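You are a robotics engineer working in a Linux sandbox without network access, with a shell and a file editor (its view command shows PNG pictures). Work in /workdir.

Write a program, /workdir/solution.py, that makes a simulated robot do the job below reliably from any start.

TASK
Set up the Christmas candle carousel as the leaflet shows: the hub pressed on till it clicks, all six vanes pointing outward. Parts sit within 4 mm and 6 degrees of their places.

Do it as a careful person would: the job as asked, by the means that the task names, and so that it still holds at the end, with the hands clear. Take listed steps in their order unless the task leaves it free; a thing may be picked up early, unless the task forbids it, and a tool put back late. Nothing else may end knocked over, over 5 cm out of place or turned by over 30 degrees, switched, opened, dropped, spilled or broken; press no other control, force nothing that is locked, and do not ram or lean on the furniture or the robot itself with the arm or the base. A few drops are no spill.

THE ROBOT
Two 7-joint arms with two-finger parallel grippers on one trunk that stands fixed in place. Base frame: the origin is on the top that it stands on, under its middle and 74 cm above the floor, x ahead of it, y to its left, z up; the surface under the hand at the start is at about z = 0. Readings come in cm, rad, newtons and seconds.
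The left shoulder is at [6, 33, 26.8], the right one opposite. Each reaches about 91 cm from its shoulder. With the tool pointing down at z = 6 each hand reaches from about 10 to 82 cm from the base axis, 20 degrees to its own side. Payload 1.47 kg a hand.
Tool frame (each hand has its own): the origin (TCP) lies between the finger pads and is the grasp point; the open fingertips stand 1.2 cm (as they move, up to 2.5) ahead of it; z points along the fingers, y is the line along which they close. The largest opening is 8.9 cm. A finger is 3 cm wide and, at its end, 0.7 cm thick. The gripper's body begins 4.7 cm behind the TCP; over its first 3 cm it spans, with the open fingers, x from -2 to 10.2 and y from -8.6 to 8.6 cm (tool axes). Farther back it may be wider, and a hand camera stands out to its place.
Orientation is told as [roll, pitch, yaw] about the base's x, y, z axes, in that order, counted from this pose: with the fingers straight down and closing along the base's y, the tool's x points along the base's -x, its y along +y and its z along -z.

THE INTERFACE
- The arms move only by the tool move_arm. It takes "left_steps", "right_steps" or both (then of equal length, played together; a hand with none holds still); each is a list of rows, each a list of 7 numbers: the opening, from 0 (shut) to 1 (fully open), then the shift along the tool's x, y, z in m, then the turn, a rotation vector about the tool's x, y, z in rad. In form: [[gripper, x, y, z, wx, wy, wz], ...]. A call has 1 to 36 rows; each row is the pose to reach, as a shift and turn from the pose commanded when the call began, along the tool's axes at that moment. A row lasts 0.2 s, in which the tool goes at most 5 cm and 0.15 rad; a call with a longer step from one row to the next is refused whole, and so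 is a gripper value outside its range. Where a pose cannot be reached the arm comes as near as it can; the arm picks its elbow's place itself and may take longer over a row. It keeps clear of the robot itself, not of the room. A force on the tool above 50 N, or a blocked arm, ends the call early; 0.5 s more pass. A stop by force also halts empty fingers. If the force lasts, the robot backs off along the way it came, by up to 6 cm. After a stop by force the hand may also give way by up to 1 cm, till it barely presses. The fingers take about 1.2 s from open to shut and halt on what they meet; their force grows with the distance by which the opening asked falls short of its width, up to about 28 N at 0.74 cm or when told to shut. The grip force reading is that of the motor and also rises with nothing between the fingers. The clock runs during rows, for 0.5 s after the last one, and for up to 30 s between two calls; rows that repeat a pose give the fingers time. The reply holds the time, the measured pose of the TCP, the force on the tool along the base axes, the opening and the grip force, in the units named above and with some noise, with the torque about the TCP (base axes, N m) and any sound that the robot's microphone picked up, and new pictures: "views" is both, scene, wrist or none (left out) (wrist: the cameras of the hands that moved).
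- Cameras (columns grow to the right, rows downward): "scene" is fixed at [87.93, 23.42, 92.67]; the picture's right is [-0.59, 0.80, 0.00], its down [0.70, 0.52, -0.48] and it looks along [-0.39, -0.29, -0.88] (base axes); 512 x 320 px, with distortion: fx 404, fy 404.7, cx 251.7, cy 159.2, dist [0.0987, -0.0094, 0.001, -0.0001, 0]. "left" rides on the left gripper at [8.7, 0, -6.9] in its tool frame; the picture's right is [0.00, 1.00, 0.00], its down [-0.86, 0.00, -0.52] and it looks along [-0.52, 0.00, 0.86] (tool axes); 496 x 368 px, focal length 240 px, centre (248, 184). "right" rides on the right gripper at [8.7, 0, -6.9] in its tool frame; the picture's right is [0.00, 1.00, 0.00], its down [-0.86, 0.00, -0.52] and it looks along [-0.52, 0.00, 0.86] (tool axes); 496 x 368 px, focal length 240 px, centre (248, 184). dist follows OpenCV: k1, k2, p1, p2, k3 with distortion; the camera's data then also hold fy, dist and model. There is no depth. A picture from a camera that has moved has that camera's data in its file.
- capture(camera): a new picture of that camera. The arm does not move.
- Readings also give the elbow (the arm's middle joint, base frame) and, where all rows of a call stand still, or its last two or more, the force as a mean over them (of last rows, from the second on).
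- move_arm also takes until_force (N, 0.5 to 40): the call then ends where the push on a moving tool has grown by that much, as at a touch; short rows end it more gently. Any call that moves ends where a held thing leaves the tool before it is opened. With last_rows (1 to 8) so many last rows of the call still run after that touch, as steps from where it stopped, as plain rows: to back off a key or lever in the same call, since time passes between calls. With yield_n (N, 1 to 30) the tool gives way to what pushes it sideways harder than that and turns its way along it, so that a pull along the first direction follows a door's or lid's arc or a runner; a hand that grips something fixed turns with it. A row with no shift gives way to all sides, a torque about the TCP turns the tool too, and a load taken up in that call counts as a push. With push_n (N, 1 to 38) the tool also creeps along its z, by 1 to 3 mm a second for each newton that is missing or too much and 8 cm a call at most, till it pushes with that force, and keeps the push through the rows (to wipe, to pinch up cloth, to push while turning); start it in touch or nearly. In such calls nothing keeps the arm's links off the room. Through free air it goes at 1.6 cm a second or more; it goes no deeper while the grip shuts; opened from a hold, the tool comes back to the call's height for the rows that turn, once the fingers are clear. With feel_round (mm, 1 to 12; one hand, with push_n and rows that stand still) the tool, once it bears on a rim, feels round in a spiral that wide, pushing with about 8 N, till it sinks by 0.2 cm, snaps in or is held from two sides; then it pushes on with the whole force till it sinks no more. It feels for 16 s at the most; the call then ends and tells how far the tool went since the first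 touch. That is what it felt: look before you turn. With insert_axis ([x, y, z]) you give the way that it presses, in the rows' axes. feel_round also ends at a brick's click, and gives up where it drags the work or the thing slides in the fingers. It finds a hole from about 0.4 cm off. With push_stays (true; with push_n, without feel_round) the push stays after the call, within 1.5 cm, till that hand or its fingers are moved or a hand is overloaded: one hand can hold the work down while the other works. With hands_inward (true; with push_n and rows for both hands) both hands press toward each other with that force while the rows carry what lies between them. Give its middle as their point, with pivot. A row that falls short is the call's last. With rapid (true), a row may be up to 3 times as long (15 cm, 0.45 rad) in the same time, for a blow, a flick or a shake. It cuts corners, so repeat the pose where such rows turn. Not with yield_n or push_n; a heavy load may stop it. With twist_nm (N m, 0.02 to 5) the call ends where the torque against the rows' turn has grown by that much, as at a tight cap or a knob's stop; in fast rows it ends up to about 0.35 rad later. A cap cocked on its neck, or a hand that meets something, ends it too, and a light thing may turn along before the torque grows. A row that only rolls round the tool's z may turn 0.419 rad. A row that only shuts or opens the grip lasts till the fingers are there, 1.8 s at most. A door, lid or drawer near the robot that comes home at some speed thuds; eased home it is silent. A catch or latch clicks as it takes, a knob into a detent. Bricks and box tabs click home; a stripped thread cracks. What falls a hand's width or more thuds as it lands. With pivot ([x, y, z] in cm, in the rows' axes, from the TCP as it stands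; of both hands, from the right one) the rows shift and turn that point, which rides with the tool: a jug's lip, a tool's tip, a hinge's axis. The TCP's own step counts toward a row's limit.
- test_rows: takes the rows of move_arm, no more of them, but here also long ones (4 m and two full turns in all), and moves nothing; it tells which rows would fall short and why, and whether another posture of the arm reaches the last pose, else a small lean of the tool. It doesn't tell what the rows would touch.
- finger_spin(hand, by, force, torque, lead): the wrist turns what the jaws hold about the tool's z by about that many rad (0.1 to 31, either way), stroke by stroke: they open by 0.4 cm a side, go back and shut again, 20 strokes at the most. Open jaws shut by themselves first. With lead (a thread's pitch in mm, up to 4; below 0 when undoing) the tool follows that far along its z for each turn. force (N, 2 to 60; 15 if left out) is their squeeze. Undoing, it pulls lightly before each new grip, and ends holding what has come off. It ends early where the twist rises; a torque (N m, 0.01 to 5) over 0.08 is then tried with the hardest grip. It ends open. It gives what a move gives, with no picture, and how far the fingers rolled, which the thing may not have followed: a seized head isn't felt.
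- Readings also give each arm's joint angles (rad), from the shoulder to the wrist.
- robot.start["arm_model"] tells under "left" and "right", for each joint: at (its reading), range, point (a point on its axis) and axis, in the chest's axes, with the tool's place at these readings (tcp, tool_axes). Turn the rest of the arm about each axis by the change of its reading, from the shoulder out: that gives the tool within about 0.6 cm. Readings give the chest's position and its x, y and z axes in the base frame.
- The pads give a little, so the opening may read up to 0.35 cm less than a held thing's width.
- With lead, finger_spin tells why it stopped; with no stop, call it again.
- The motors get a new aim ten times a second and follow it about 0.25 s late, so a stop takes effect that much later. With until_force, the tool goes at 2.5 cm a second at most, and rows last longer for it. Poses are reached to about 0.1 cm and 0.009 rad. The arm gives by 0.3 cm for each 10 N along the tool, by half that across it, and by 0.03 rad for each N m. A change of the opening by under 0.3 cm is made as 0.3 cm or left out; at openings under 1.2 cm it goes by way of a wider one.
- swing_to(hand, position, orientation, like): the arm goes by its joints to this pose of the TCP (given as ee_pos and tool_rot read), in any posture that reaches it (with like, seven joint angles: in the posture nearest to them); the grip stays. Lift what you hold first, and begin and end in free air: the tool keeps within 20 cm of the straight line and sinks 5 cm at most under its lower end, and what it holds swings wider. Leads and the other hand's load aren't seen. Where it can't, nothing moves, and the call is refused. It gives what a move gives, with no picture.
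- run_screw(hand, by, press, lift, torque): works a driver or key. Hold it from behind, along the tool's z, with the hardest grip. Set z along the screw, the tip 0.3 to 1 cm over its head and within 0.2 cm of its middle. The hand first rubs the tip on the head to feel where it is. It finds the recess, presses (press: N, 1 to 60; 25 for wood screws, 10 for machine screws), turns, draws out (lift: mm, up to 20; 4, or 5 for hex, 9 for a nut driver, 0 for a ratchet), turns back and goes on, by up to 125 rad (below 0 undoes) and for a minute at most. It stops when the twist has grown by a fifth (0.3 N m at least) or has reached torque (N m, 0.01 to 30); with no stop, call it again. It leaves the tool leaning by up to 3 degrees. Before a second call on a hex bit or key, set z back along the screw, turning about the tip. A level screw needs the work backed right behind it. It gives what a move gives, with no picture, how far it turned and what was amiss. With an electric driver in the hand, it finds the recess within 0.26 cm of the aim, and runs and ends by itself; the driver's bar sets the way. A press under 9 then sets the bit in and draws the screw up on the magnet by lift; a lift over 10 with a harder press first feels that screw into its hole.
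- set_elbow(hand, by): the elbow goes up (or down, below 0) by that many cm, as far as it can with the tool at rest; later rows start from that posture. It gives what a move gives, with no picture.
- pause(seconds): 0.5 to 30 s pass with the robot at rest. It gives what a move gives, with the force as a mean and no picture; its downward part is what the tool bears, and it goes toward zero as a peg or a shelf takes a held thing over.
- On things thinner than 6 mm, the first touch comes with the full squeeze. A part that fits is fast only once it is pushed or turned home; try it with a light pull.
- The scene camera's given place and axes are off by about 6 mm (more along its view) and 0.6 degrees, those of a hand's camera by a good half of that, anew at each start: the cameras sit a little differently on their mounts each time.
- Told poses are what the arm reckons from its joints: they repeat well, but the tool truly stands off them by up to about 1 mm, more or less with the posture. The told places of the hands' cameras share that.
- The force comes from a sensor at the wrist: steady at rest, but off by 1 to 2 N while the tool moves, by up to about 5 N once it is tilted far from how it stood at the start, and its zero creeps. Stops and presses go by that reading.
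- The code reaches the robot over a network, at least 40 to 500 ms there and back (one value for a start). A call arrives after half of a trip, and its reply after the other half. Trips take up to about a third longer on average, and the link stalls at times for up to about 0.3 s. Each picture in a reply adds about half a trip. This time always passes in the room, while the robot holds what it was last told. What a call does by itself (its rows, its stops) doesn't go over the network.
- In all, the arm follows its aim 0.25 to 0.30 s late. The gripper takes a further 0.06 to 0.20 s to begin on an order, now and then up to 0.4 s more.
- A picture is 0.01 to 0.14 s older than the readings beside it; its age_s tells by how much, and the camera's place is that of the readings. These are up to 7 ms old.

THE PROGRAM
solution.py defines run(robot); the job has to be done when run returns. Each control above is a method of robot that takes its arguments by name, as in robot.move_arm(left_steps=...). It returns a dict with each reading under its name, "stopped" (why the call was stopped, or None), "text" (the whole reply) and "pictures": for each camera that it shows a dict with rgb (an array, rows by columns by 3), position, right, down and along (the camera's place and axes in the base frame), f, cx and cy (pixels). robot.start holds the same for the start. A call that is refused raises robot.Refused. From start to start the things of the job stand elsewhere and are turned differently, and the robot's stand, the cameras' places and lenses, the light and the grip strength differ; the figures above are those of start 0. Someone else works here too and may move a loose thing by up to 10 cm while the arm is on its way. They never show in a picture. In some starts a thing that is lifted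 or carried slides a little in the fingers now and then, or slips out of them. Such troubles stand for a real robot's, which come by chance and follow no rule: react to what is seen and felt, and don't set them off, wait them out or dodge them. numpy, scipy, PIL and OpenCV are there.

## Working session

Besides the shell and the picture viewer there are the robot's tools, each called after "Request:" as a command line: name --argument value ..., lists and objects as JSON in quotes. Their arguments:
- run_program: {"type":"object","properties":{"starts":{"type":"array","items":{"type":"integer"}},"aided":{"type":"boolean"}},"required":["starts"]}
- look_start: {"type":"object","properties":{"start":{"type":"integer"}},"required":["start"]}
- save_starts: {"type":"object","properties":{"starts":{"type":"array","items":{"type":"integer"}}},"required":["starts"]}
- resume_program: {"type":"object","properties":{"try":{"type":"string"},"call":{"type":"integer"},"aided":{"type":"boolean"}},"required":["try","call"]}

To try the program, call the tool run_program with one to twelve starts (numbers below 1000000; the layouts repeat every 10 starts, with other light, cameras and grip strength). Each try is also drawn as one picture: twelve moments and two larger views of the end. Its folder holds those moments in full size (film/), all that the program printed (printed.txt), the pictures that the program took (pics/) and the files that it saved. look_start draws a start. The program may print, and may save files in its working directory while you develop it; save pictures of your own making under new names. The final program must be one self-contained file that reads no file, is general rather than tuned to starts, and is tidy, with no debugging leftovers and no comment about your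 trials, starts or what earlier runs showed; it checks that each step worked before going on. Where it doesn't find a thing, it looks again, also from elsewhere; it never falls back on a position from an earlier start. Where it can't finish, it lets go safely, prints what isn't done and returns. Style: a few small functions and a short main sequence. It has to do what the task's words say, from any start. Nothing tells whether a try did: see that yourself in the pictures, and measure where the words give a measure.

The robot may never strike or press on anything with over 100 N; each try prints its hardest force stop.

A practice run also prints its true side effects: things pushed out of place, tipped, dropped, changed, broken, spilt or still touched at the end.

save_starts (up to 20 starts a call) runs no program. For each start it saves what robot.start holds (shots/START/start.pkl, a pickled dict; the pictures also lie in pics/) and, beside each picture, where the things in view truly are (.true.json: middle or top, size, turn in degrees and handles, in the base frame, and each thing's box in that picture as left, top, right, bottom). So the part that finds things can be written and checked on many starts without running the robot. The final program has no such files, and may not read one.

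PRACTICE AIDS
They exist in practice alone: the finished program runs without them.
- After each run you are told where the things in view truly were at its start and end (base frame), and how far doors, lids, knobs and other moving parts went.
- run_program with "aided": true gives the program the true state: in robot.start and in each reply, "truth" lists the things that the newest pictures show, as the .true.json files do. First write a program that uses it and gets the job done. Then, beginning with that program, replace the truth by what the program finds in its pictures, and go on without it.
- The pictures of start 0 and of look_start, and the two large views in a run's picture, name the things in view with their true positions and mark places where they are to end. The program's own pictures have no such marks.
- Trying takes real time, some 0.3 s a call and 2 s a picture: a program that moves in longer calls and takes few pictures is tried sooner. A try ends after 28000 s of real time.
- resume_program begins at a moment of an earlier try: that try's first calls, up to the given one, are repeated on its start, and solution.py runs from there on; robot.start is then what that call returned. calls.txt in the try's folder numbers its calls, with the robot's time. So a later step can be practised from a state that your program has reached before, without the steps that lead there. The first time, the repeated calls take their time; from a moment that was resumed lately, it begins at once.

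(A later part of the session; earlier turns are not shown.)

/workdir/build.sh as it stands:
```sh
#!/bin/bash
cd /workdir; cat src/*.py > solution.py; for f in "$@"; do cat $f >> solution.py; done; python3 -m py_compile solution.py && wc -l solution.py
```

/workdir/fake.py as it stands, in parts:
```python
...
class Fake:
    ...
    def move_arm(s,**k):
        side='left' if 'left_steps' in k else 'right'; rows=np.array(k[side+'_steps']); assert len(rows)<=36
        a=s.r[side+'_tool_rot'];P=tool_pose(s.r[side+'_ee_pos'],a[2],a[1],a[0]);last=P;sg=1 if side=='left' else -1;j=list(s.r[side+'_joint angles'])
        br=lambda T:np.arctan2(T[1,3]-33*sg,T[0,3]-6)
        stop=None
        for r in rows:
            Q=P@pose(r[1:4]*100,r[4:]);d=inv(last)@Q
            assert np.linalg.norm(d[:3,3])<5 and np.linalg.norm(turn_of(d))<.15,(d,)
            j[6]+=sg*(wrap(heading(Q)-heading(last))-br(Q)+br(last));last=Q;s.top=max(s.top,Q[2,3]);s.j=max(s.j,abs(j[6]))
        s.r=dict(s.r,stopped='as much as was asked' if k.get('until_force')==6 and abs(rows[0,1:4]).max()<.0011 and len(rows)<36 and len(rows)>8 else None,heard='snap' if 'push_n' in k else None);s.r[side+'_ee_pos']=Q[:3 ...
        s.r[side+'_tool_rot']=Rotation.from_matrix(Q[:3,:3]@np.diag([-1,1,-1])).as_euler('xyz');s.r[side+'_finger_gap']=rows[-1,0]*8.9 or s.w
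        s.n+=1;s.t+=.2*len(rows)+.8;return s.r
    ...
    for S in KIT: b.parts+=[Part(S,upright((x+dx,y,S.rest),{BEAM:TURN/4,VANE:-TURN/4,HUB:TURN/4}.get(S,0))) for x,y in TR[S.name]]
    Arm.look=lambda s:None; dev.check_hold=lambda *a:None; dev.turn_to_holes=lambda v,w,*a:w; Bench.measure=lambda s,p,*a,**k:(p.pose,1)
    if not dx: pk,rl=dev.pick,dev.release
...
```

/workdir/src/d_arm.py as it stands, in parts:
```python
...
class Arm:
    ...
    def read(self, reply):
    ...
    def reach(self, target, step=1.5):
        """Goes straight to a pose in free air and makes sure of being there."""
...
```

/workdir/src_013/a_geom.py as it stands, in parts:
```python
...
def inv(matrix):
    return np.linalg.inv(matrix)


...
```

```bash
cd /workdir && python3 - <<'E'
s=open('fake.py').read()
s=s.replace("stopped='as much as was asked' if k.get('until_force')==6 and abs(rows[0,1:4]).max()<.0011 and len(rows)<36 and len(rows)>8 else None,","stopped=None,")
s=s.replace("dev.check_hold=lambda *a:None;","dev.check_hold=lambda *a:None; dev.lower=lambda arm,where,n:(arm.reach(where@inv(arm.hold)),True)[1];")
open('fake.py','w').write(s)
E
python3 fake.py; ./build.sh devhook.py
```

```text
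turntable left [39.3 21.7 19.3] yaw 180 str 39 tw 0.3 -> [ 46.8 -13.5  18.1] yaw 180 str 64 tw 0.9 top 30 j 0.9
tree right [53.8  4.   8.3] yaw 90 str 55 tw -2.1 -> [ 50.9 -13.5   9.3] yaw 180 str 58 tw -0.3 top 24 j 2.7
tree left [53.8 12.   8.3] yaw -90 str 49 tw 1.8 -> [ 42.7 -13.5   9.3] yaw 0 str 54 tw -2.1 top 25 j 2.2
pillar right [36.8  4.5 16.7] yaw 120 str 51 tw -1.9 -> [ 46.8 -21.   15.5] yaw 90 str 45 tw -1.9 top 34 j 2.4
pillar right [36.8 11.  16.7] yaw -90 str 56 tw 0.6 -> [46.8 -6.  15.5] yaw -90 str 51 tw 1.0 top 22 j 0.5
beam left [60.8 15.5  6.8] yaw 90 str 58 tw -1.3 -> [ 46.8 -13.5  19.1] yaw 90 str 64 tw -0.7 top 26 j 1.2
candle right [45.3  3.4 10.2] yaw -90 str 58 tw 0.8 -> [ 53.7 -20.    9.2] yaw 180 str 55 tw -0.2 top 25 j 0.7
candle right [46.7  7.2 10.2] yaw 120 str 57 tw -1.7 -> [53.7 -7.   9.2] yaw -180 str 59 tw -0.5 top 22 j 2.3
candle left [45.  11.8 10.2] yaw 30 str 43 tw -2.0 -> [39.9 -7.   9.2] yaw 0 str 50 tw -2.2 top 20 j 2.2
candle left [46.2 16.3 10.2] yaw 30 str 41 tw -2.1 -> [ 39.9 -20.    9.2] yaw 0 str 61 tw -2.1 top 25 j 2.2
hub left [52.8 22.5  6.6] yaw 150 str 48 tw -0.3 -> [ 46.8 -13.5  21.7] yaw 90 str 65 tw -0.7 top 26 j 0.8
The hub has clicked.
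vane right [ 48.3 -31.6   9.4] yaw 90 str 43 tw -1.6 -> [46.8 -9.4 23.9] yaw -90 str 52 tw 1.0 top 28 j 2.1
vane right [ 38.3 -31.6   9.4] yaw -90 str 33 tw 1.5 -> [ 43.2 -11.5  23.9] yaw 150 str 48 tw -1.0 top 28 j 1.5
vane right [ 58.3 -31.6   9.4] yaw 90 str 53 tw -1.6 -> [ 50.4 -11.4  23.9] yaw -150 str 54 tw 0.1 top 28 j 2.0
vane right [ 48.3 -44.6   9.4] yaw -90 str 44 tw 1.8 -> [ 43.2 -15.6  23.8] yaw -150 str 47 tw 0.1 top 28 j 1.4
vane right [ 38.3 -44.6   9.4] yaw -90 str 35 tw 1.9 -> [ 46.8 -17.6  23.9] yaw -90 str 49 tw 1.2 top 28 j 1.5
vane right [ 58.3 -44.6   9.4] yaw -90 str 54 tw 1.8 -> [ 50.4 -15.6  23.9] yaw -30 str 52 tw 2.2 top 29 j 1.8
198 520.5999999999999
turntable left [44.3 21.7 19.3] yaw 180 str 43 tw 0.3 -> [ 51.8 -13.5  18.1] yaw 180 str 67 tw 0.8 top 30 j 0.8
tree right [58.8  4.   8.2] yaw 90 str 60 tw -2.1 -> [ 55.9 -13.5   9.3] yaw 180 str 62 tw -0.3 top 24 j 2.6
tree left [58.8 12.   8.2] yaw -90 str 54 tw 1.8 -> [ 47.7 -13.5   9.3] yaw 0 str 57 tw -2.2 top 25 j 2.3
pillar right [41.8  4.5 16.7] yaw 120 str 54 tw -1.9 -> [ 51.8 -21.   15.5] yaw 90 str 49 tw -1.8 top 34 j 2.3
pillar right [41.8 11.  16.7] yaw -120 str 59 tw 0.2 -> [51.8 -6.  15.5] yaw -90 str 55 tw 1.0 top 22 j 0.6
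beam left [65.8 15.5  6.8] yaw 90 str 62 tw -1.3 -> [ 51.8 -13.5  19.1] yaw 90 str 67 tw -0.8 top 26 j 1.3
candle right [50.3  3.4 10.2] yaw -90 str 61 tw 0.8 -> [ 58.7 -20.    9.2] yaw 180 str 60 tw -0.2 top 25 j 0.7
candle right [51.8  7.3 10.2] yaw 150 str 63 tw -1.2 -> [58.7 -7.   9.2] yaw 180 str 64 tw -0.4 top 21 j 1.7
candle left [50.  11.8 10.2] yaw 30 str 47 tw -2.1 -> [44.9 -7.   9.2] yaw 0 str 53 tw -2.3 top 20 j 2.3
candle left [51.2 16.3 10.2] yaw 30 str 46 tw -2.2 -> [ 44.9 -20.    9.2] yaw 0 str 63 tw -2.1 top 25 j 2.2
hub left [57.8 22.5  6.6] yaw 150 str 53 tw -0.3 -> [ 51.8 -13.5  21.7] yaw 90 str 68 tw -0.8 top 26 j 0.8
The hub has clicked.
vane right [ 53.3 -31.6   9.4] yaw 90 str 48 tw -1.6 -> [51.8 -9.4 23.8] yaw -90 str 56 tw 1.1 top 28 j 2.1
vane right [ 43.3 -31.6   9.4] yaw -90 str 38 tw 1.5 -> [ 48.2 -11.4  23.8] yaw 150 str 52 tw -1.0 top 28 j 1.4
vane right [ 63.3 -31.6   9.4] yaw 90 str 58 tw -1.6 -> [ 55.4 -11.4  23.8] yaw -150 str 58 tw 0.1 top 28 j 2.0
vane right [ 53.3 -44.6   9.4] yaw -90 str 49 tw 1.8 -> [ 48.2 -15.5  23.8] yaw -150 str 51 tw 0.1 top 28 j 1.4
vane right [ 43.3 -44.6   9.4] yaw -90 str 40 tw 1.9 -> [ 51.8 -17.6  23.8] yaw -90 str 53 tw 1.2 top 28 j 1.4
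vane right [ 63.3 -44.6   9.4] yaw -90 str 59 tw 1.8 -> [ 55.4 -15.5  23.8] yaw -30 str 57 tw 2.3 top 29 j 1.8
197 518.5999999999998
1077 solution.py
```

Request:
run_program --starts '[15,16,17,18,19,20,21,22,23,24,25,26]' --aided true

```text
start 15: the program ran to its end; ended at 772 s after 329 calls; force stops 0; side effects: none; picture: runs/014_start15/film.png
truly, at the start (base frame, cm): white turntable middle [39.3, 21.7, 10.0], turned 90.0 degrees; wooden fir tree middle [53.8, 4.5, 4.3], turned 90.0 degrees; wooden fir tree middle [53.8, 11.5, 4.3], turned 90.0 degrees; turned pillar middle [36.8, 4.5, 8.7], turned 90.0 degrees; turned pillar middle [36.8, 11.0, 8.7], turned 90.0 degrees; red cross beam middle [60.8, 15.5, 1.7], turned 90.0 degrees; short ivory candle middle [45.3, 3.0, 4.6], turned 90.0 degrees; short ivory candle middle [46.5, 7.5, 4.6], turned 90.0 degrees; short ivory candle middle [45.3, 12.0, 4.6], turned 90.0 degrees; short ivory candle middle [46.5, 16.5, 4.6], turned 90.0 degrees; wooden vane middle [58.3, -35.1, 4.0], turned -90.0 degrees; wooden vane middle [48.3, -35.1, 4.0], turned -90.0 degrees; wooden vane middle [38.3, -35.1, 4.0], turned -90.0 degrees; wooden vane middle [58.3, -48.1, 4.0], turned -90.0 degrees; wooden vane middle [48.3, -48.1, 4.0], turned -90.0 degrees; wooden vane middle [38.3, -48.1, 4.0], turned -90.0 degrees
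truly, at the end (base frame, cm): white turntable middle [46.8, -13.5, 11.9], turned 91.0 degrees; wooden fir tree middle [50.4, -13.5, 8.4], turned -179.0 degrees; wooden fir tree middle [43.3, -13.5, 8.4], turned -180.0 degrees; turned pillar middle [46.8, -21.0, 10.4], turned -31.0 degrees; turned pillar middle [46.8, -6.0, 10.4], turned 120.0 degrees; red cross beam middle [46.8, -13.5, 16.9], turned 90.0 degrees; short ivory candle middle [53.3, -20.1, 6.6], turned 0.0 degrees; short ivory candle middle [53.3, -7.0, 6.6], turned 150.0 degrees; short ivory candle middle [40.3, -20.0, 6.6], turned 60.0 degrees; wooden vane middle [53.5, -9.6, 21.1], turned 30.0 degrees; wooden vane middle [46.8, -5.8, 21.1], turned 90.0 degrees; wooden vane middle [40.1, -9.7, 21.1], turned 150.0 degrees; wooden vane middle [53.6, -17.3, 21.1], turned -30.0 degrees; wooden vane middle [40.2, -17.5, 21.1], turned -150.0 degrees; wooden vane middle [46.9, -21.3, 21.1], turned -90.0 degrees; green vane hub middle [46.8, -13.5, 20.9], turned 30.0 degrees
#200 The hub has clicked.
#328 The carousel is set up.
#329 cpu 57.830910543

start 16: the program ran to its end; ended at 728 s after 298 calls; force stops 0; side effects: none; picture: runs/014_start16/film.png
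truly, at the start (base frame, cm): white turntable middle [39.3, 21.7, 10.0], turned 90.0 degrees; wooden fir tree middle [53.8, 4.5, 4.3], turned 90.0 degrees; wooden fir tree middle [53.8, 11.5, 4.3], turned 90.0 degrees; turned pillar middle [36.8, 4.5, 8.7], turned 90.0 degrees; turned pillar middle [36.8, 11.0, 8.7], turned 90.0 degrees; red cross beam middle [60.8, 15.5, 1.7], turned 90.0 degrees; short ivory candle middle [45.3, 3.0, 4.6], turned 90.0 degrees; short ivory candle middle [46.5, 7.5, 4.6], turned 90.0 degrees; short ivory candle middle [45.3, 12.0, 4.6], turned 90.0 degrees; short ivory candle middle [46.5, 16.5, 4.6], turned 90.0 degrees; wooden vane middle [58.3, -35.1, 4.0], turned -90.0 degrees; wooden vane middle [48.3, -35.1, 4.0], turned -90.0 degrees; wooden vane middle [38.3, -35.1, 4.0], turned -90.0 degrees; wooden vane middle [58.3, -48.1, 4.0], turned -90.0 degrees; wooden vane middle [48.3, -48.1, 4.0], turned -90.0 degrees; wooden vane middle [38.3, -48.1, 4.0], turned -90.0 degrees
truly, at the end (base frame, cm): white turntable middle [46.7, -13.5, 11.9], turned 92.0 degrees; wooden fir tree middle [50.3, -13.4, 8.4], turned -164.0 degrees; wooden fir tree middle [43.2, -13.6, 8.4], turned -178.0 degrees; turned pillar middle [46.7, -21.0, 10.4], turned 59.0 degrees; turned pillar middle [46.8, -6.0, 10.4], turned 119.0 degrees; red cross beam middle [46.7, -13.5, 16.9], turned 90.0 degrees; short ivory candle middle [53.2, -20.1, 6.6], turned -8.0 degrees; short ivory candle middle [53.2, -7.1, 6.6], turned 149.0 degrees; short ivory candle middle [40.2, -7.0, 6.6], turned 60.0 degrees; short ivory candle middle [40.2, -20.0, 6.6], turned 58.0 degrees; wooden vane middle [53.5, -9.7, 21.1], turned 29.0 degrees; wooden vane middle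 [46.9, -5.8, 21.1], turned 89.0 degrees; wooden vane middle [40.1, -9.5, 21.1], turned 149.0 degrees; wooden vane middle [53.4, -17.5, 21.1], turned -31.0 degrees; wooden vane middle [39.9, -17.3, 21.1], turned -151.0 degrees; wooden vane middle [46.6, -21.3, 21.1], turned -91.0 degrees
#200 The hub has clicked.
#297 The carousel is set up.
#298 cpu 62.211455978

start 17: the program ran to its end; ended at 713 s after 295 calls; force stops 0; side effects: none; picture: runs/014_start17/film.png
truly, at the start (base frame, cm): white turntable middle [39.3, 21.7, 10.0], turned 90.0 degrees; wooden fir tree middle [53.8, 4.5, 4.3], turned 90.0 degrees; wooden fir tree middle [53.8, 11.5, 4.3], turned 90.0 degrees; turned pillar middle [36.8, 4.5, 8.7], turned 90.0 degrees; turned pillar middle [36.8, 11.0, 8.7], turned 90.0 degrees; red cross beam middle [60.8, 15.5, 1.7], turned 90.0 degrees; short ivory candle middle [45.3, 3.0, 4.6], turned 90.0 degrees; short ivory candle middle [46.5, 7.5, 4.6], turned 90.0 degrees; short ivory candle middle [45.3, 12.0, 4.6], turned 90.0 degrees; short ivory candle middle [46.5, 16.5, 4.6], turned 90.0 degrees; wooden vane middle [58.3, -35.1, 4.0], turned -90.0 degrees; wooden vane middle [48.3, -35.1, 4.0], turned -90.0 degrees; wooden vane middle [38.3, -35.1, 4.0], turned -90.0 degrees; wooden vane middle [58.3, -48.1, 4.0], turned -90.0 degrees; wooden vane middle [48.3, -48.1, 4.0], turned -90.0 degrees; wooden vane middle [38.3, -48.1, 4.0], turned -90.0 degrees
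truly, at the end (base frame, cm): white turntable middle [46.8, -13.5, 11.9], turned 91.0 degrees; wooden fir tree middle [50.4, -13.4, 8.4], turned -179.0 degrees; wooden fir tree middle [43.3, -13.6, 8.4], turned -180.0 degrees; turned pillar middle [46.8, -21.0, 10.4], turned 60.0 degrees; turned pillar middle [46.8, -6.0, 10.4], turned 90.0 degrees; red cross beam middle [46.8, -13.5, 16.9], turned 90.0 degrees; short ivory candle middle [53.3, -20.0, 6.6], turned 0.0 degrees; short ivory candle middle [53.4, -7.0, 6.6], turned 150.0 degrees; short ivory candle middle [40.4, -7.0, 6.6], turned 60.0 degrees; short ivory candle middle [40.3, -20.0, 6.6], turned 60.0 degrees; wooden vane middle [53.4, -9.5, 21.1], turned 32.0 degrees; wooden vane middle [46.6, -5.8, 21.1], turned 92.0 degrees; wooden vane middle [40.0, -9.8, 21.1], turned 152.0 degrees; wooden vane middle [53.6, -17.2, 21.1], turned -28.0 degrees; wooden vane middle [40.3, -17.6, 21.1], turned -148.0 degrees; wooden vane middle [47.1, -21.3, 21.1], turned -88.0 degrees
#202 The hub has clicked.
#294 The carousel is set up.
#295 cpu 52.91148455

start 18: the program ran to its end; ended at 734 s after 298 calls; force stops 0; side effects: none; picture: runs/014_start18/film.png
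truly, at the start (base frame, cm): white turntable middle [39.3, 21.7, 10.0], turned 90.0 degrees; wooden fir tree middle [53.8, 4.5, 4.3], turned 90.0 degrees; wooden fir tree middle [53.8, 11.5, 4.3], turned 90.0 degrees; turned pillar middle [36.8, 4.5, 8.7], turned 90.0 degrees; turned pillar middle [36.8, 11.0, 8.7], turned 90.0 degrees; red cross beam middle [60.8, 15.5, 1.7], turned 90.0 degrees; short ivory candle middle [45.3, 3.0, 4.6], turned 90.0 degrees; short ivory candle middle [46.5, 7.5, 4.6], turned 90.0 degrees; short ivory candle middle [45.3, 12.0, 4.6], turned 90.0 degrees; short ivory candle middle [46.5, 16.5, 4.6], turned 90.0 degrees; wooden vane middle [58.3, -35.1, 4.0], turned -90.0 degrees; wooden vane middle [48.3, -35.1, 4.0], turned -90.0 degrees; wooden vane middle [38.3, -35.1, 4.0], turned -90.0 degrees; wooden vane middle [58.3, -48.1, 4.0], turned -90.0 degrees; wooden vane middle [48.3, -48.1, 4.0], turned -90.0 degrees; wooden vane middle [38.3, -48.1, 4.0], turned -90.0 degrees
truly, at the end (base frame, cm): white turntable middle [46.8, -13.5, 11.9], turned 91.0 degrees; wooden fir tree middle [50.4, -13.5, 8.4], turned -179.0 degrees; wooden fir tree middle [43.2, -13.6, 8.4], turned -180.0 degrees; turned pillar middle [46.8, -21.0, 10.4], turned 59.0 degrees; turned pillar middle [46.8, -6.0, 10.4], turned 120.0 degrees; red cross beam middle [46.8, -13.5, 16.9], turned 90.0 degrees; short ivory candle middle [53.3, -20.1, 6.6], turned 0.0 degrees; short ivory candle middle [53.3, -7.1, 6.6], turned 150.0 degrees; short ivory candle middle [40.3, -7.0, 6.6], turned 60.0 degrees; short ivory candle middle [40.3, -20.1, 6.6], turned 60.0 degrees; wooden vane middle [53.5, -9.6, 21.1], turned 31.0 degrees; wooden vane middle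 [46.8, -5.8, 21.1], turned 91.0 degrees; wooden vane middle [40.1, -9.7, 21.1], turned 151.0 degrees; wooden vane middle [53.6, -17.4, 21.1], turned -29.0 degrees; wooden vane middle [40.2, -17.5, 21.1], turned -149.0 degrees; wooden vane middle [46.9, -21.3, 21.1], turned -89.0 degrees
#207 The hub has clicked.
#297 The carousel is set up.
#298 cpu 50.273366809

start 19: the program ran to its end; ended at 788 s after 305 calls; force stops 0; side effects: none; picture: runs/014_start19/film.png
truly, at the start (base frame, cm): white turntable middle [44.3, 21.7, 10.0], turned 90.0 degrees; wooden fir tree middle [58.8, 4.5, 4.3], turned 90.0 degrees; wooden fir tree middle [58.8, 11.5, 4.3], turned 90.0 degrees; turned pillar middle [41.8, 4.5, 8.7], turned 90.0 degrees; turned pillar middle [41.8, 11.0, 8.7], turned 90.0 degrees; red cross beam middle [65.8, 15.5, 1.7], turned 90.0 degrees; short ivory candle middle [50.3, 3.0, 4.6], turned 90.0 degrees; short ivory candle middle [51.5, 7.5, 4.6], turned 90.0 degrees; short ivory candle middle [50.3, 12.0, 4.6], turned 90.0 degrees; short ivory candle middle [51.5, 16.5, 4.6], turned 90.0 degrees; wooden vane middle [63.3, -35.1, 4.0], turned -90.0 degrees; wooden vane middle [53.3, -35.1, 4.0], turned -90.0 degrees; wooden vane middle [43.3, -35.1, 4.0], turned -90.0 degrees; wooden vane middle [63.3, -48.1, 4.0], turned -90.0 degrees; wooden vane middle [53.3, -48.1, 4.0], turned -90.0 degrees; wooden vane middle [43.3, -48.1, 4.0], turned -90.0 degrees
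truly, at the end (base frame, cm): white turntable middle [51.8, -13.5, 11.9], turned 91.0 degrees; wooden fir tree middle [55.4, -13.4, 8.4], turned -180.0 degrees; wooden fir tree middle [48.3, -13.6, 8.4], turned -178.0 degrees; turned pillar middle [51.8, -21.0, 10.4], turned 60.0 degrees; turned pillar middle [51.8, -6.0, 10.4], turned 90.0 degrees; red cross beam middle [51.8, -13.5, 16.9], turned 90.0 degrees; short ivory candle middle [58.4, -20.0, 6.6], turned -1.0 degrees; short ivory candle middle [58.4, -7.0, 6.6], turned 120.0 degrees; short ivory candle middle [45.3, -7.0, 6.6], turned 60.0 degrees; short ivory candle middle [45.3, -20.0, 6.6], turned 60.0 degrees; wooden vane middle [58.4, -9.5, 21.1], turned 31.0 degrees; wooden vane middle [51.7, -5.8, 21.1], turned 91.0 degrees; wooden vane middle [45.1, -9.8, 21.1], turned 151.0 degrees; wooden vane middle [58.6, -17.3, 21.1], turned -29.0 degrees; wooden vane middle [45.2, -17.6, 21.1], turned -149.0 degrees; wooden vane middle [52.0, -21.3, 21.1], turned -89.0 degrees
#202 The hub has clicked.
#304 The carousel is set up.
#305 cpu 51.506014866

start 20: the program ran to its end; ended at 364 s after 141 calls; force stops 0; side effects: none; picture: runs/014_start20/film.png
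truly, at the start (base frame, cm): white turntable middle [39.3, 21.7, 10.0], turned 90.0 degrees; wooden fir tree middle [53.8, 4.5, 4.3], turned 90.0 degrees; wooden fir tree middle [53.8, 11.5, 4.3], turned 90.0 degrees; turned pillar middle [36.8, 4.5, 8.7], turned 90.0 degrees; turned pillar middle [36.8, 11.0, 8.7], turned 90.0 degrees; red cross beam middle [60.8, 15.5, 1.7], turned 90.0 degrees; short ivory candle middle [45.3, 3.0, 4.6], turned 90.0 degrees; short ivory candle middle [46.5, 7.5, 4.6], turned 90.0 degrees; short ivory candle middle [45.3, 12.0, 4.6], turned 90.0 degrees; short ivory candle middle [46.5, 16.5, 4.6], turned 90.0 degrees; wooden vane middle [58.3, -35.1, 4.0], turned -90.0 degrees; wooden vane middle [48.3, -35.1, 4.0], turned -90.0 degrees; wooden vane middle [38.3, -35.1, 4.0], turned -90.0 degrees; wooden vane middle [58.3, -48.1, 4.0], turned -90.0 degrees; wooden vane middle [48.3, -48.1, 4.0], turned -90.0 degrees; wooden vane middle [38.3, -48.1, 4.0], turned -90.0 degrees
truly, at the end (base frame, cm): white turntable middle [46.8, -13.5, 11.9], turned 91.0 degrees; wooden fir tree middle [50.4, -13.5, 8.4], turned -179.0 degrees; wooden fir tree middle [43.3, -13.6, 8.4], turned 32.0 degrees; turned pillar middle [46.8, -21.0, 10.4], turned -30.0 degrees; turned pillar middle [46.8, -6.0, 10.4], turned 120.0 degrees; red cross beam middle [61.1, 15.4, 1.7], turned 90.0 degrees; short ivory candle middle [45.3, 3.0, 4.6], turned 90.0 degrees; short ivory candle middle [46.5, 7.5, 4.6], turned 90.0 degrees; short ivory candle middle [45.3, 12.0, 4.6], turned 90.0 degrees; short ivory candle middle [46.5, 16.5, 4.6], turned 90.0 degrees; wooden vane middle [58.3, -35.1, 4.0], turned -90.0 degrees; wooden vane middle [48.3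, -35.1, 4.0], turned -90.0 degrees; wooden vane middle [38.3, -35.1, 4.0], turned -90.0 degrees; wooden vane middle [58.3, -48.1, 4.0], turned -90.0 degrees; wooden vane middle [48.3, -48.1, 4.0], turned -90.0 degrees; wooden vane middle [38.3, -48.1, 4.0], turned -90.0 degrees
#131 Trying again: stopped in row 4 (left hand): the held thing left the tool; the commanded pose is now the measured one
#138 Trying again: stopped in row 27 (right hand): the arm was blocked (upper arm on something outside); the commanded pose is now the measured one
#140 Not finished: stopped in row 3 (right hand): the arm was blocked (upper arm on something outside); the commanded pose is now the measured one. Still to be fitted: 1 x beam, 4 x candle, 1 x hub, 6 x vane.
#141 cpu 42.433288739

start 21: the program ran to its end; ended at 790 s after 292 calls; force stops 0; side effects: none; picture: runs/014_start21/film.png
truly, at the start (base frame, cm): white turntable middle [44.3, 21.7, 10.0], turned 90.0 degrees; wooden fir tree middle [58.8, 4.5, 4.3], turned 90.0 degrees; wooden fir tree middle [58.8, 11.5, 4.3], turned 90.0 degrees; turned pillar middle [41.8, 4.5, 8.7], turned 90.0 degrees; turned pillar middle [41.8, 11.0, 8.7], turned 90.0 degrees; red cross beam middle [65.8, 15.5, 1.7], turned 90.0 degrees; short ivory candle middle [50.3, 3.0, 4.6], turned 90.0 degrees; short ivory candle middle [51.5, 7.5, 4.6], turned 90.0 degrees; short ivory candle middle [50.3, 12.0, 4.6], turned 90.0 degrees; short ivory candle middle [51.5, 16.5, 4.6], turned 90.0 degrees; wooden vane middle [63.3, -35.1, 4.0], turned -90.0 degrees; wooden vane middle [53.3, -35.1, 4.0], turned -90.0 degrees; wooden vane middle [43.3, -35.1, 4.0], turned -90.0 degrees; wooden vane middle [63.3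, -48.1, 4.0], turned -90.0 degrees; wooden vane middle [53.3, -48.1, 4.0], turned -90.0 degrees; wooden vane middle [43.3, -48.1, 4.0], turned -90.0 degrees
truly, at the end (base frame, cm): white turntable middle [51.8, -13.6, 11.9], turned 93.0 degrees; wooden fir tree middle [55.4, -13.4, 8.4], turned -178.0 degrees; wooden fir tree middle [48.2, -13.7, 8.4], turned -169.0 degrees; turned pillar middle [51.9, -21.0, 10.4], turned 60.0 degrees; turned pillar middle [51.8, -6.0, 10.4], turned 120.0 degrees; red cross beam middle [51.9, -13.5, 16.9], turned 90.0 degrees; short ivory candle middle [58.4, -20.0, 6.6], turned 0.0 degrees; short ivory candle middle [58.3, -7.0, 6.6], turned 122.0 degrees; short ivory candle middle [45.3, -7.1, 6.6], turned 61.0 degrees; short ivory candle middle [45.4, -20.1, 6.6], turned 60.0 degrees; wooden vane middle [58.4, -9.5, 21.1], turned 32.0 degrees; wooden vane middle [51.6, -5.8, 21.1], turned 92.0 degrees; wooden vane middle [45.0, -9.8, 21.1], turned 152.0 degrees; wooden vane middle [58.6, -17.3, 21.1], turned -28.0 degrees; wooden vane middle [45.2, -17.6, 21.1], turned -148.0 degrees; wooden vane middle [52.1, -21.3, 21.1], turned -88.0 degrees
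#201 The hub has clicked.
#291 The carousel is set up.
#292 cpu 64.918114361

start 22: the program ran to its end; ended at 743 s after 293 calls; force stops 0; side effects: none; picture: runs/014_start22/film.png
truly, at the start (base frame, cm): white turntable middle [39.3, 21.7, 10.0], turned 90.0 degrees; wooden fir tree middle [53.8, 4.5, 4.3], turned 90.0 degrees; wooden fir tree middle [53.8, 11.5, 4.3], turned 90.0 degrees; turned pillar middle [36.8, 4.5, 8.7], turned 90.0 degrees; turned pillar middle [36.8, 11.0, 8.7], turned 90.0 degrees; red cross beam middle [60.8, 15.5, 1.7], turned 90.0 degrees; short ivory candle middle [45.3, 3.0, 4.6], turned 90.0 degrees; short ivory candle middle [46.5, 7.5, 4.6], turned 90.0 degrees; short ivory candle middle [45.3, 12.0, 4.6], turned 90.0 degrees; short ivory candle middle [46.5, 16.5, 4.6], turned 90.0 degrees; wooden vane middle [58.3, -35.1, 4.0], turned -90.0 degrees; wooden vane middle [48.3, -35.1, 4.0], turned -90.0 degrees; wooden vane middle [38.3, -35.1, 4.0], turned -90.0 degrees; wooden vane middle [58.3, -48.1, 4.0], turned -90.0 degrees; wooden vane middle [48.3, -48.1, 4.0], turned -90.0 degrees; wooden vane middle [38.3, -48.1, 4.0], turned -90.0 degrees
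truly, at the end (base frame, cm): white turntable middle [46.8, -13.5, 11.9], turned 91.0 degrees; wooden fir tree middle [50.3, -13.5, 8.4], turned -179.0 degrees; wooden fir tree middle [43.2, -13.5, 8.4], turned 180.0 degrees; turned pillar middle [46.7, -21.0, 10.4], turned 29.0 degrees; turned pillar middle [46.8, -6.0, 10.4], turned 90.0 degrees; red cross beam middle [46.7, -13.5, 16.9], turned 90.0 degrees; short ivory candle middle [53.2, -20.1, 6.6], turned -1.0 degrees; short ivory candle middle [53.3, -7.0, 6.6], turned 149.0 degrees; short ivory candle middle [40.3, -7.0, 6.6], turned 60.0 degrees; short ivory candle middle [40.3, -20.0, 6.6], turned 60.0 degrees; wooden vane middle [53.4, -9.5, 21.1], turned 31.0 degrees; wooden vane middle [46.6, -5.8, 21.1], turned 91.0 degrees; wooden vane middle [40.0, -9.8, 21.1], turned 151.0 degrees; wooden vane middle [53.5, -17.3, 21.1], turned -29.0 degrees; wooden vane middle [40.1, -17.5, 21.1], turned -149.0 degrees; wooden vane middle [46.9, -21.3, 21.1], turned -89.0 degrees
#202 The hub has clicked.
#292 The carousel is set up.
#293 cpu 58.93862043

start 23: the program ran to its end; ended at 834 s after 299 calls; force stops 0; side effects: none; picture: runs/014_start23/film.png
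truly, at the start (base frame, cm): white turntable middle [39.3, 21.7, 10.0], turned 90.0 degrees; wooden fir tree middle [53.8, 4.5, 4.3], turned 90.0 degrees; wooden fir tree middle [53.8, 11.5, 4.3], turned 90.0 degrees; turned pillar middle [36.8, 4.5, 8.7], turned 90.0 degrees; turned pillar middle [36.8, 11.0, 8.7], turned 90.0 degrees; red cross beam middle [60.8, 15.5, 1.7], turned 90.0 degrees; short ivory candle middle [45.3, 3.0, 4.6], turned 90.0 degrees; short ivory candle middle [46.5, 7.5, 4.6], turned 90.0 degrees; short ivory candle middle [45.3, 12.0, 4.6], turned 90.0 degrees; short ivory candle middle [46.5, 16.5, 4.6], turned 90.0 degrees; wooden vane middle [58.3, -35.1, 4.0], turned -90.0 degrees; wooden vane middle [48.3, -35.1, 4.0], turned -90.0 degrees; wooden vane middle [38.3, -35.1, 4.0], turned -90.0 degrees; wooden vane middle [58.3, -48.1, 4.0], turned -90.0 degrees; wooden vane middle [48.3, -48.1, 4.0], turned -90.0 degrees; wooden vane middle [38.3, -48.1, 4.0], turned -90.0 degrees
truly, at the end (base frame, cm): white turntable middle [46.8, -13.5, 11.9], turned 92.0 degrees; wooden fir tree middle [50.4, -13.4, 8.4], turned -178.0 degrees; wooden fir tree middle [43.3, -13.6, 8.4], turned -179.0 degrees; turned pillar middle [46.8, -21.0, 10.4], turned 60.0 degrees; turned pillar middle [46.8, -6.0, 10.4], turned 120.0 degrees; red cross beam middle [46.8, -13.5, 16.9], turned 90.0 degrees; short ivory candle middle [53.3, -20.0, 6.6], turned 0.0 degrees; short ivory candle middle [53.3, -7.0, 6.6], turned 150.0 degrees; short ivory candle middle [40.3, -20.0, 6.6], turned 60.0 degrees; wooden vane middle [53.4, -9.4, 21.1], turned 32.0 degrees; wooden vane middle [46.5, -5.8, 21.1], turned 92.0 degrees; wooden vane middle [40.0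, -9.9, 21.1], turned 152.0 degrees; wooden vane middle [53.7, -17.2, 21.1], turned -28.0 degrees; wooden vane middle [40.3, -17.7, 21.1], turned -148.0 degrees; wooden vane middle [47.1, -21.3, 21.1], turned -88.0 degrees; green vane hub middle [46.8, -13.5, 20.9], turned 32.0 degrees
#200 The hub has clicked.
#298 The carousel is set up.
#299 cpu 52.911011855

start 24: the program ran to its end; ended at 739 s after 309 calls; force stops 0; side effects: none; picture: runs/014_start24/film.png
truly, at the start (base frame, cm): white turntable middle [39.3, 21.7, 10.0], turned 90.0 degrees; wooden fir tree middle [53.8, 4.5, 4.3], turned 90.0 degrees; wooden fir tree middle [53.8, 11.5, 4.3], turned 90.0 degrees; turned pillar middle [36.8, 4.5, 8.7], turned 90.0 degrees; turned pillar middle [36.8, 11.0, 8.7], turned 90.0 degrees; red cross beam middle [60.8, 15.5, 1.7], turned 90.0 degrees; short ivory candle middle [45.3, 3.0, 4.6], turned 90.0 degrees; short ivory candle middle [46.5, 7.5, 4.6], turned 90.0 degrees; short ivory candle middle [45.3, 12.0, 4.6], turned 90.0 degrees; short ivory candle middle [46.5, 16.5, 4.6], turned 90.0 degrees; wooden vane middle [58.3, -35.1, 4.0], turned -90.0 degrees; wooden vane middle [48.3, -35.1, 4.0], turned -90.0 degrees; wooden vane middle [38.3, -35.1, 4.0], turned -90.0 degrees; wooden vane middle [58.3, -48.1, 4.0], turned -90.0 degrees; wooden vane middle [48.3, -48.1, 4.0], turned -90.0 degrees; wooden vane middle [38.3, -48.1, 4.0], turned -90.0 degrees
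truly, at the end (base frame, cm): white turntable middle [46.8, -13.5, 11.9], turned 91.0 degrees; wooden fir tree middle [50.4, -13.5, 8.4], turned -180.0 degrees; wooden fir tree middle [43.2, -13.6, 8.4], turned -180.0 degrees; turned pillar middle [46.8, -21.0, 10.4], turned 30.0 degrees; turned pillar middle [46.8, -6.0, 10.4], turned 120.0 degrees; red cross beam middle [46.8, -13.6, 16.9], turned 90.0 degrees; short ivory candle middle [53.3, -20.0, 6.6], turned 0.0 degrees; short ivory candle middle [53.4, -7.0, 6.6], turned 150.0 degrees; short ivory candle middle [40.3, -20.0, 6.6], turned 60.0 degrees; wooden vane middle [53.5, -9.6, 21.1], turned 30.0 degrees; wooden vane middle [46.9, -5.8, 21.1], turned 90.0 degrees; wooden vane middle [40.1, -9.6, 21.1], turned 150.0 degrees; wooden vane middle [53.5, -17.4, 21.1], turned -30.0 degrees; wooden vane middle [40.1, -17.4, 21.1], turned -150.0 degrees; wooden vane middle [46.8, -21.3, 21.1], turned -90.0 degrees; green vane hub middle [46.8, -13.5, 20.9], turned 30.0 degrees
#218 The hub has clicked.
#308 The carousel is set up.
#309 cpu 60.66907928

start 25: the program did not end by itself; ended at 55 s after 27 calls; force stops 0; side effects: none; picture: runs/014_start25/film.png
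truly, at the start (base frame, cm): white turntable middle [39.3, 21.7, 10.0], turned 90.0 degrees; wooden fir tree middle [53.8, 4.5, 4.3], turned 90.0 degrees; wooden fir tree middle [53.8, 11.5, 4.3], turned 90.0 degrees; turned pillar middle [36.8, 4.5, 8.7], turned 90.0 degrees; turned pillar middle [36.8, 11.0, 8.7], turned 90.0 degrees; red cross beam middle [60.8, 15.5, 1.7], turned 90.0 degrees; short ivory candle middle [45.3, 3.0, 4.6], turned 90.0 degrees; short ivory candle middle [46.5, 7.5, 4.6], turned 90.0 degrees; short ivory candle middle [45.3, 12.0, 4.6], turned 90.0 degrees; short ivory candle middle [46.5, 16.5, 4.6], turned 90.0 degrees; wooden vane middle [58.3, -35.1, 4.0], turned -90.0 degrees; wooden vane middle [48.3, -35.1, 4.0], turned -90.0 degrees; wooden vane middle [38.3, -35.1, 4.0], turned -90.0 degrees; wooden vane middle [58.3, -48.1, 4.0], turned -90.0 degrees; wooden vane middle [48.3, -48.1, 4.0], turned -90.0 degrees; wooden vane middle [38.3, -48.1, 4.0], turned -90.0 degrees
truly, at the end (base frame, cm): white turntable middle [39.3, 21.7, 10.0], turned 90.0 degrees; wooden fir tree middle [53.8, 4.5, 4.3], turned 90.0 degrees; wooden fir tree middle [53.8, 11.5, 4.3], turned 90.0 degrees; turned pillar middle [36.8, 4.5, 8.7], turned 90.0 degrees; turned pillar middle [36.8, 11.0, 8.7], turned 90.0 degrees; red cross beam middle [60.8, 15.5, 1.7], turned 90.0 degrees; short ivory candle middle [45.3, 3.0, 4.6], turned 90.0 degrees; short ivory candle middle [46.5, 7.5, 4.6], turned 90.0 degrees; short ivory candle middle [45.3, 12.0, 4.6], turned 90.0 degrees; short ivory candle middle [46.5, 16.5, 4.6], turned 90.0 degrees; wooden vane middle [58.3, -35.1, 4.0], turned -90.0 degrees; wooden vane middle [48.3, -35.1,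 4.0], turned -90.0 degrees; wooden vane middle [38.3, -35.1, 4.0], turned -90.0 degrees; wooden vane middle [58.3, -48.1, 4.0], turned -90.0 degrees; wooden vane middle [48.3, -48.1, 4.0], turned -90.0 degrees; wooden vane middle [38.3, -48.1, 4.0], turned -90.0 degrees

start 26: the program ran to its end; ended at 425 s after 151 calls; force stops 0; side effects: none; picture: runs/014_start26/film.png
truly, at the start (base frame, cm): white turntable middle [39.3, 21.7, 10.0], turned 90.0 degrees; wooden fir tree middle [53.8, 4.5, 4.3], turned 90.0 degrees; wooden fir tree middle [53.8, 11.5, 4.3], turned 90.0 degrees; turned pillar middle [36.8, 4.5, 8.7], turned 90.0 degrees; turned pillar middle [36.8, 11.0, 8.7], turned 90.0 degrees; red cross beam middle [60.8, 15.5, 1.7], turned 90.0 degrees; short ivory candle middle [45.3, 3.0, 4.6], turned 90.0 degrees; short ivory candle middle [46.5, 7.5, 4.6], turned 90.0 degrees; short ivory candle middle [45.3, 12.0, 4.6], turned 90.0 degrees; short ivory candle middle [46.5, 16.5, 4.6], turned 90.0 degrees; wooden vane middle [58.3, -35.1, 4.0], turned -90.0 degrees; wooden vane middle [48.3, -35.1, 4.0], turned -90.0 degrees; wooden vane middle [38.3, -35.1, 4.0], turned -90.0 degrees; wooden vane middle [58.3, -48.1, 4.0], turned -90.0 degrees; wooden vane middle [48.3, -48.1, 4.0], turned -90.0 degrees; wooden vane middle [38.3, -48.1, 4.0], turned -90.0 degrees
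truly, at the end (base frame, cm): white turntable middle [46.8, -13.5, 11.9], turned 92.0 degrees; wooden fir tree middle [50.4, -13.4, 8.4], turned -178.0 degrees; wooden fir tree middle [43.3, -13.6, 8.4], turned -179.0 degrees; turned pillar middle [46.8, -21.0, 10.4], turned 60.0 degrees; turned pillar middle [46.8, -6.0, 10.4], turned 120.0 degrees; red cross beam middle [57.5, 8.0, 1.7], turned 91.0 degrees; short ivory candle middle [45.3, 3.0, 4.6], turned 90.0 degrees; short ivory candle middle [46.5, 7.5, 4.6], turned 90.0 degrees; short ivory candle middle [45.3, 12.0, 4.6], turned 90.0 degrees; short ivory candle middle [46.5, 16.5, 4.6], turned 90.0 degrees; wooden vane middle [58.3, -35.1, 4.0], turned -90.0 degrees; wooden vane middle [48.3, -35.1, 4.0], turned -90.0 degrees; wooden vane middle [38.3, -35.1, 4.0], turned -90.0 degrees; wooden vane middle [58.3, -48.1, 4.0], turned -90.0 degrees; wooden vane middle [48.3, -48.1, 4.0], turned -90.0 degrees; wooden vane middle [38.3, -48.1, 4.0], turned -90.0 degrees
#111 Trying again: the fingers met something beside the beam
#119 Trying again: the fingers met something beside the beam
#125 Trying again: the beam has moved
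#133 Trying again: the fingers met something beside the beam
#141 Trying again: the fingers met something beside the beam
#147 Trying again: the beam has moved
#150 Not finished: a beam could not be fitted. Still to be fitted: 1 x beam, 4 x candle, 1 x hub, 6 x vane.
#151 cpu 43.952668401
```

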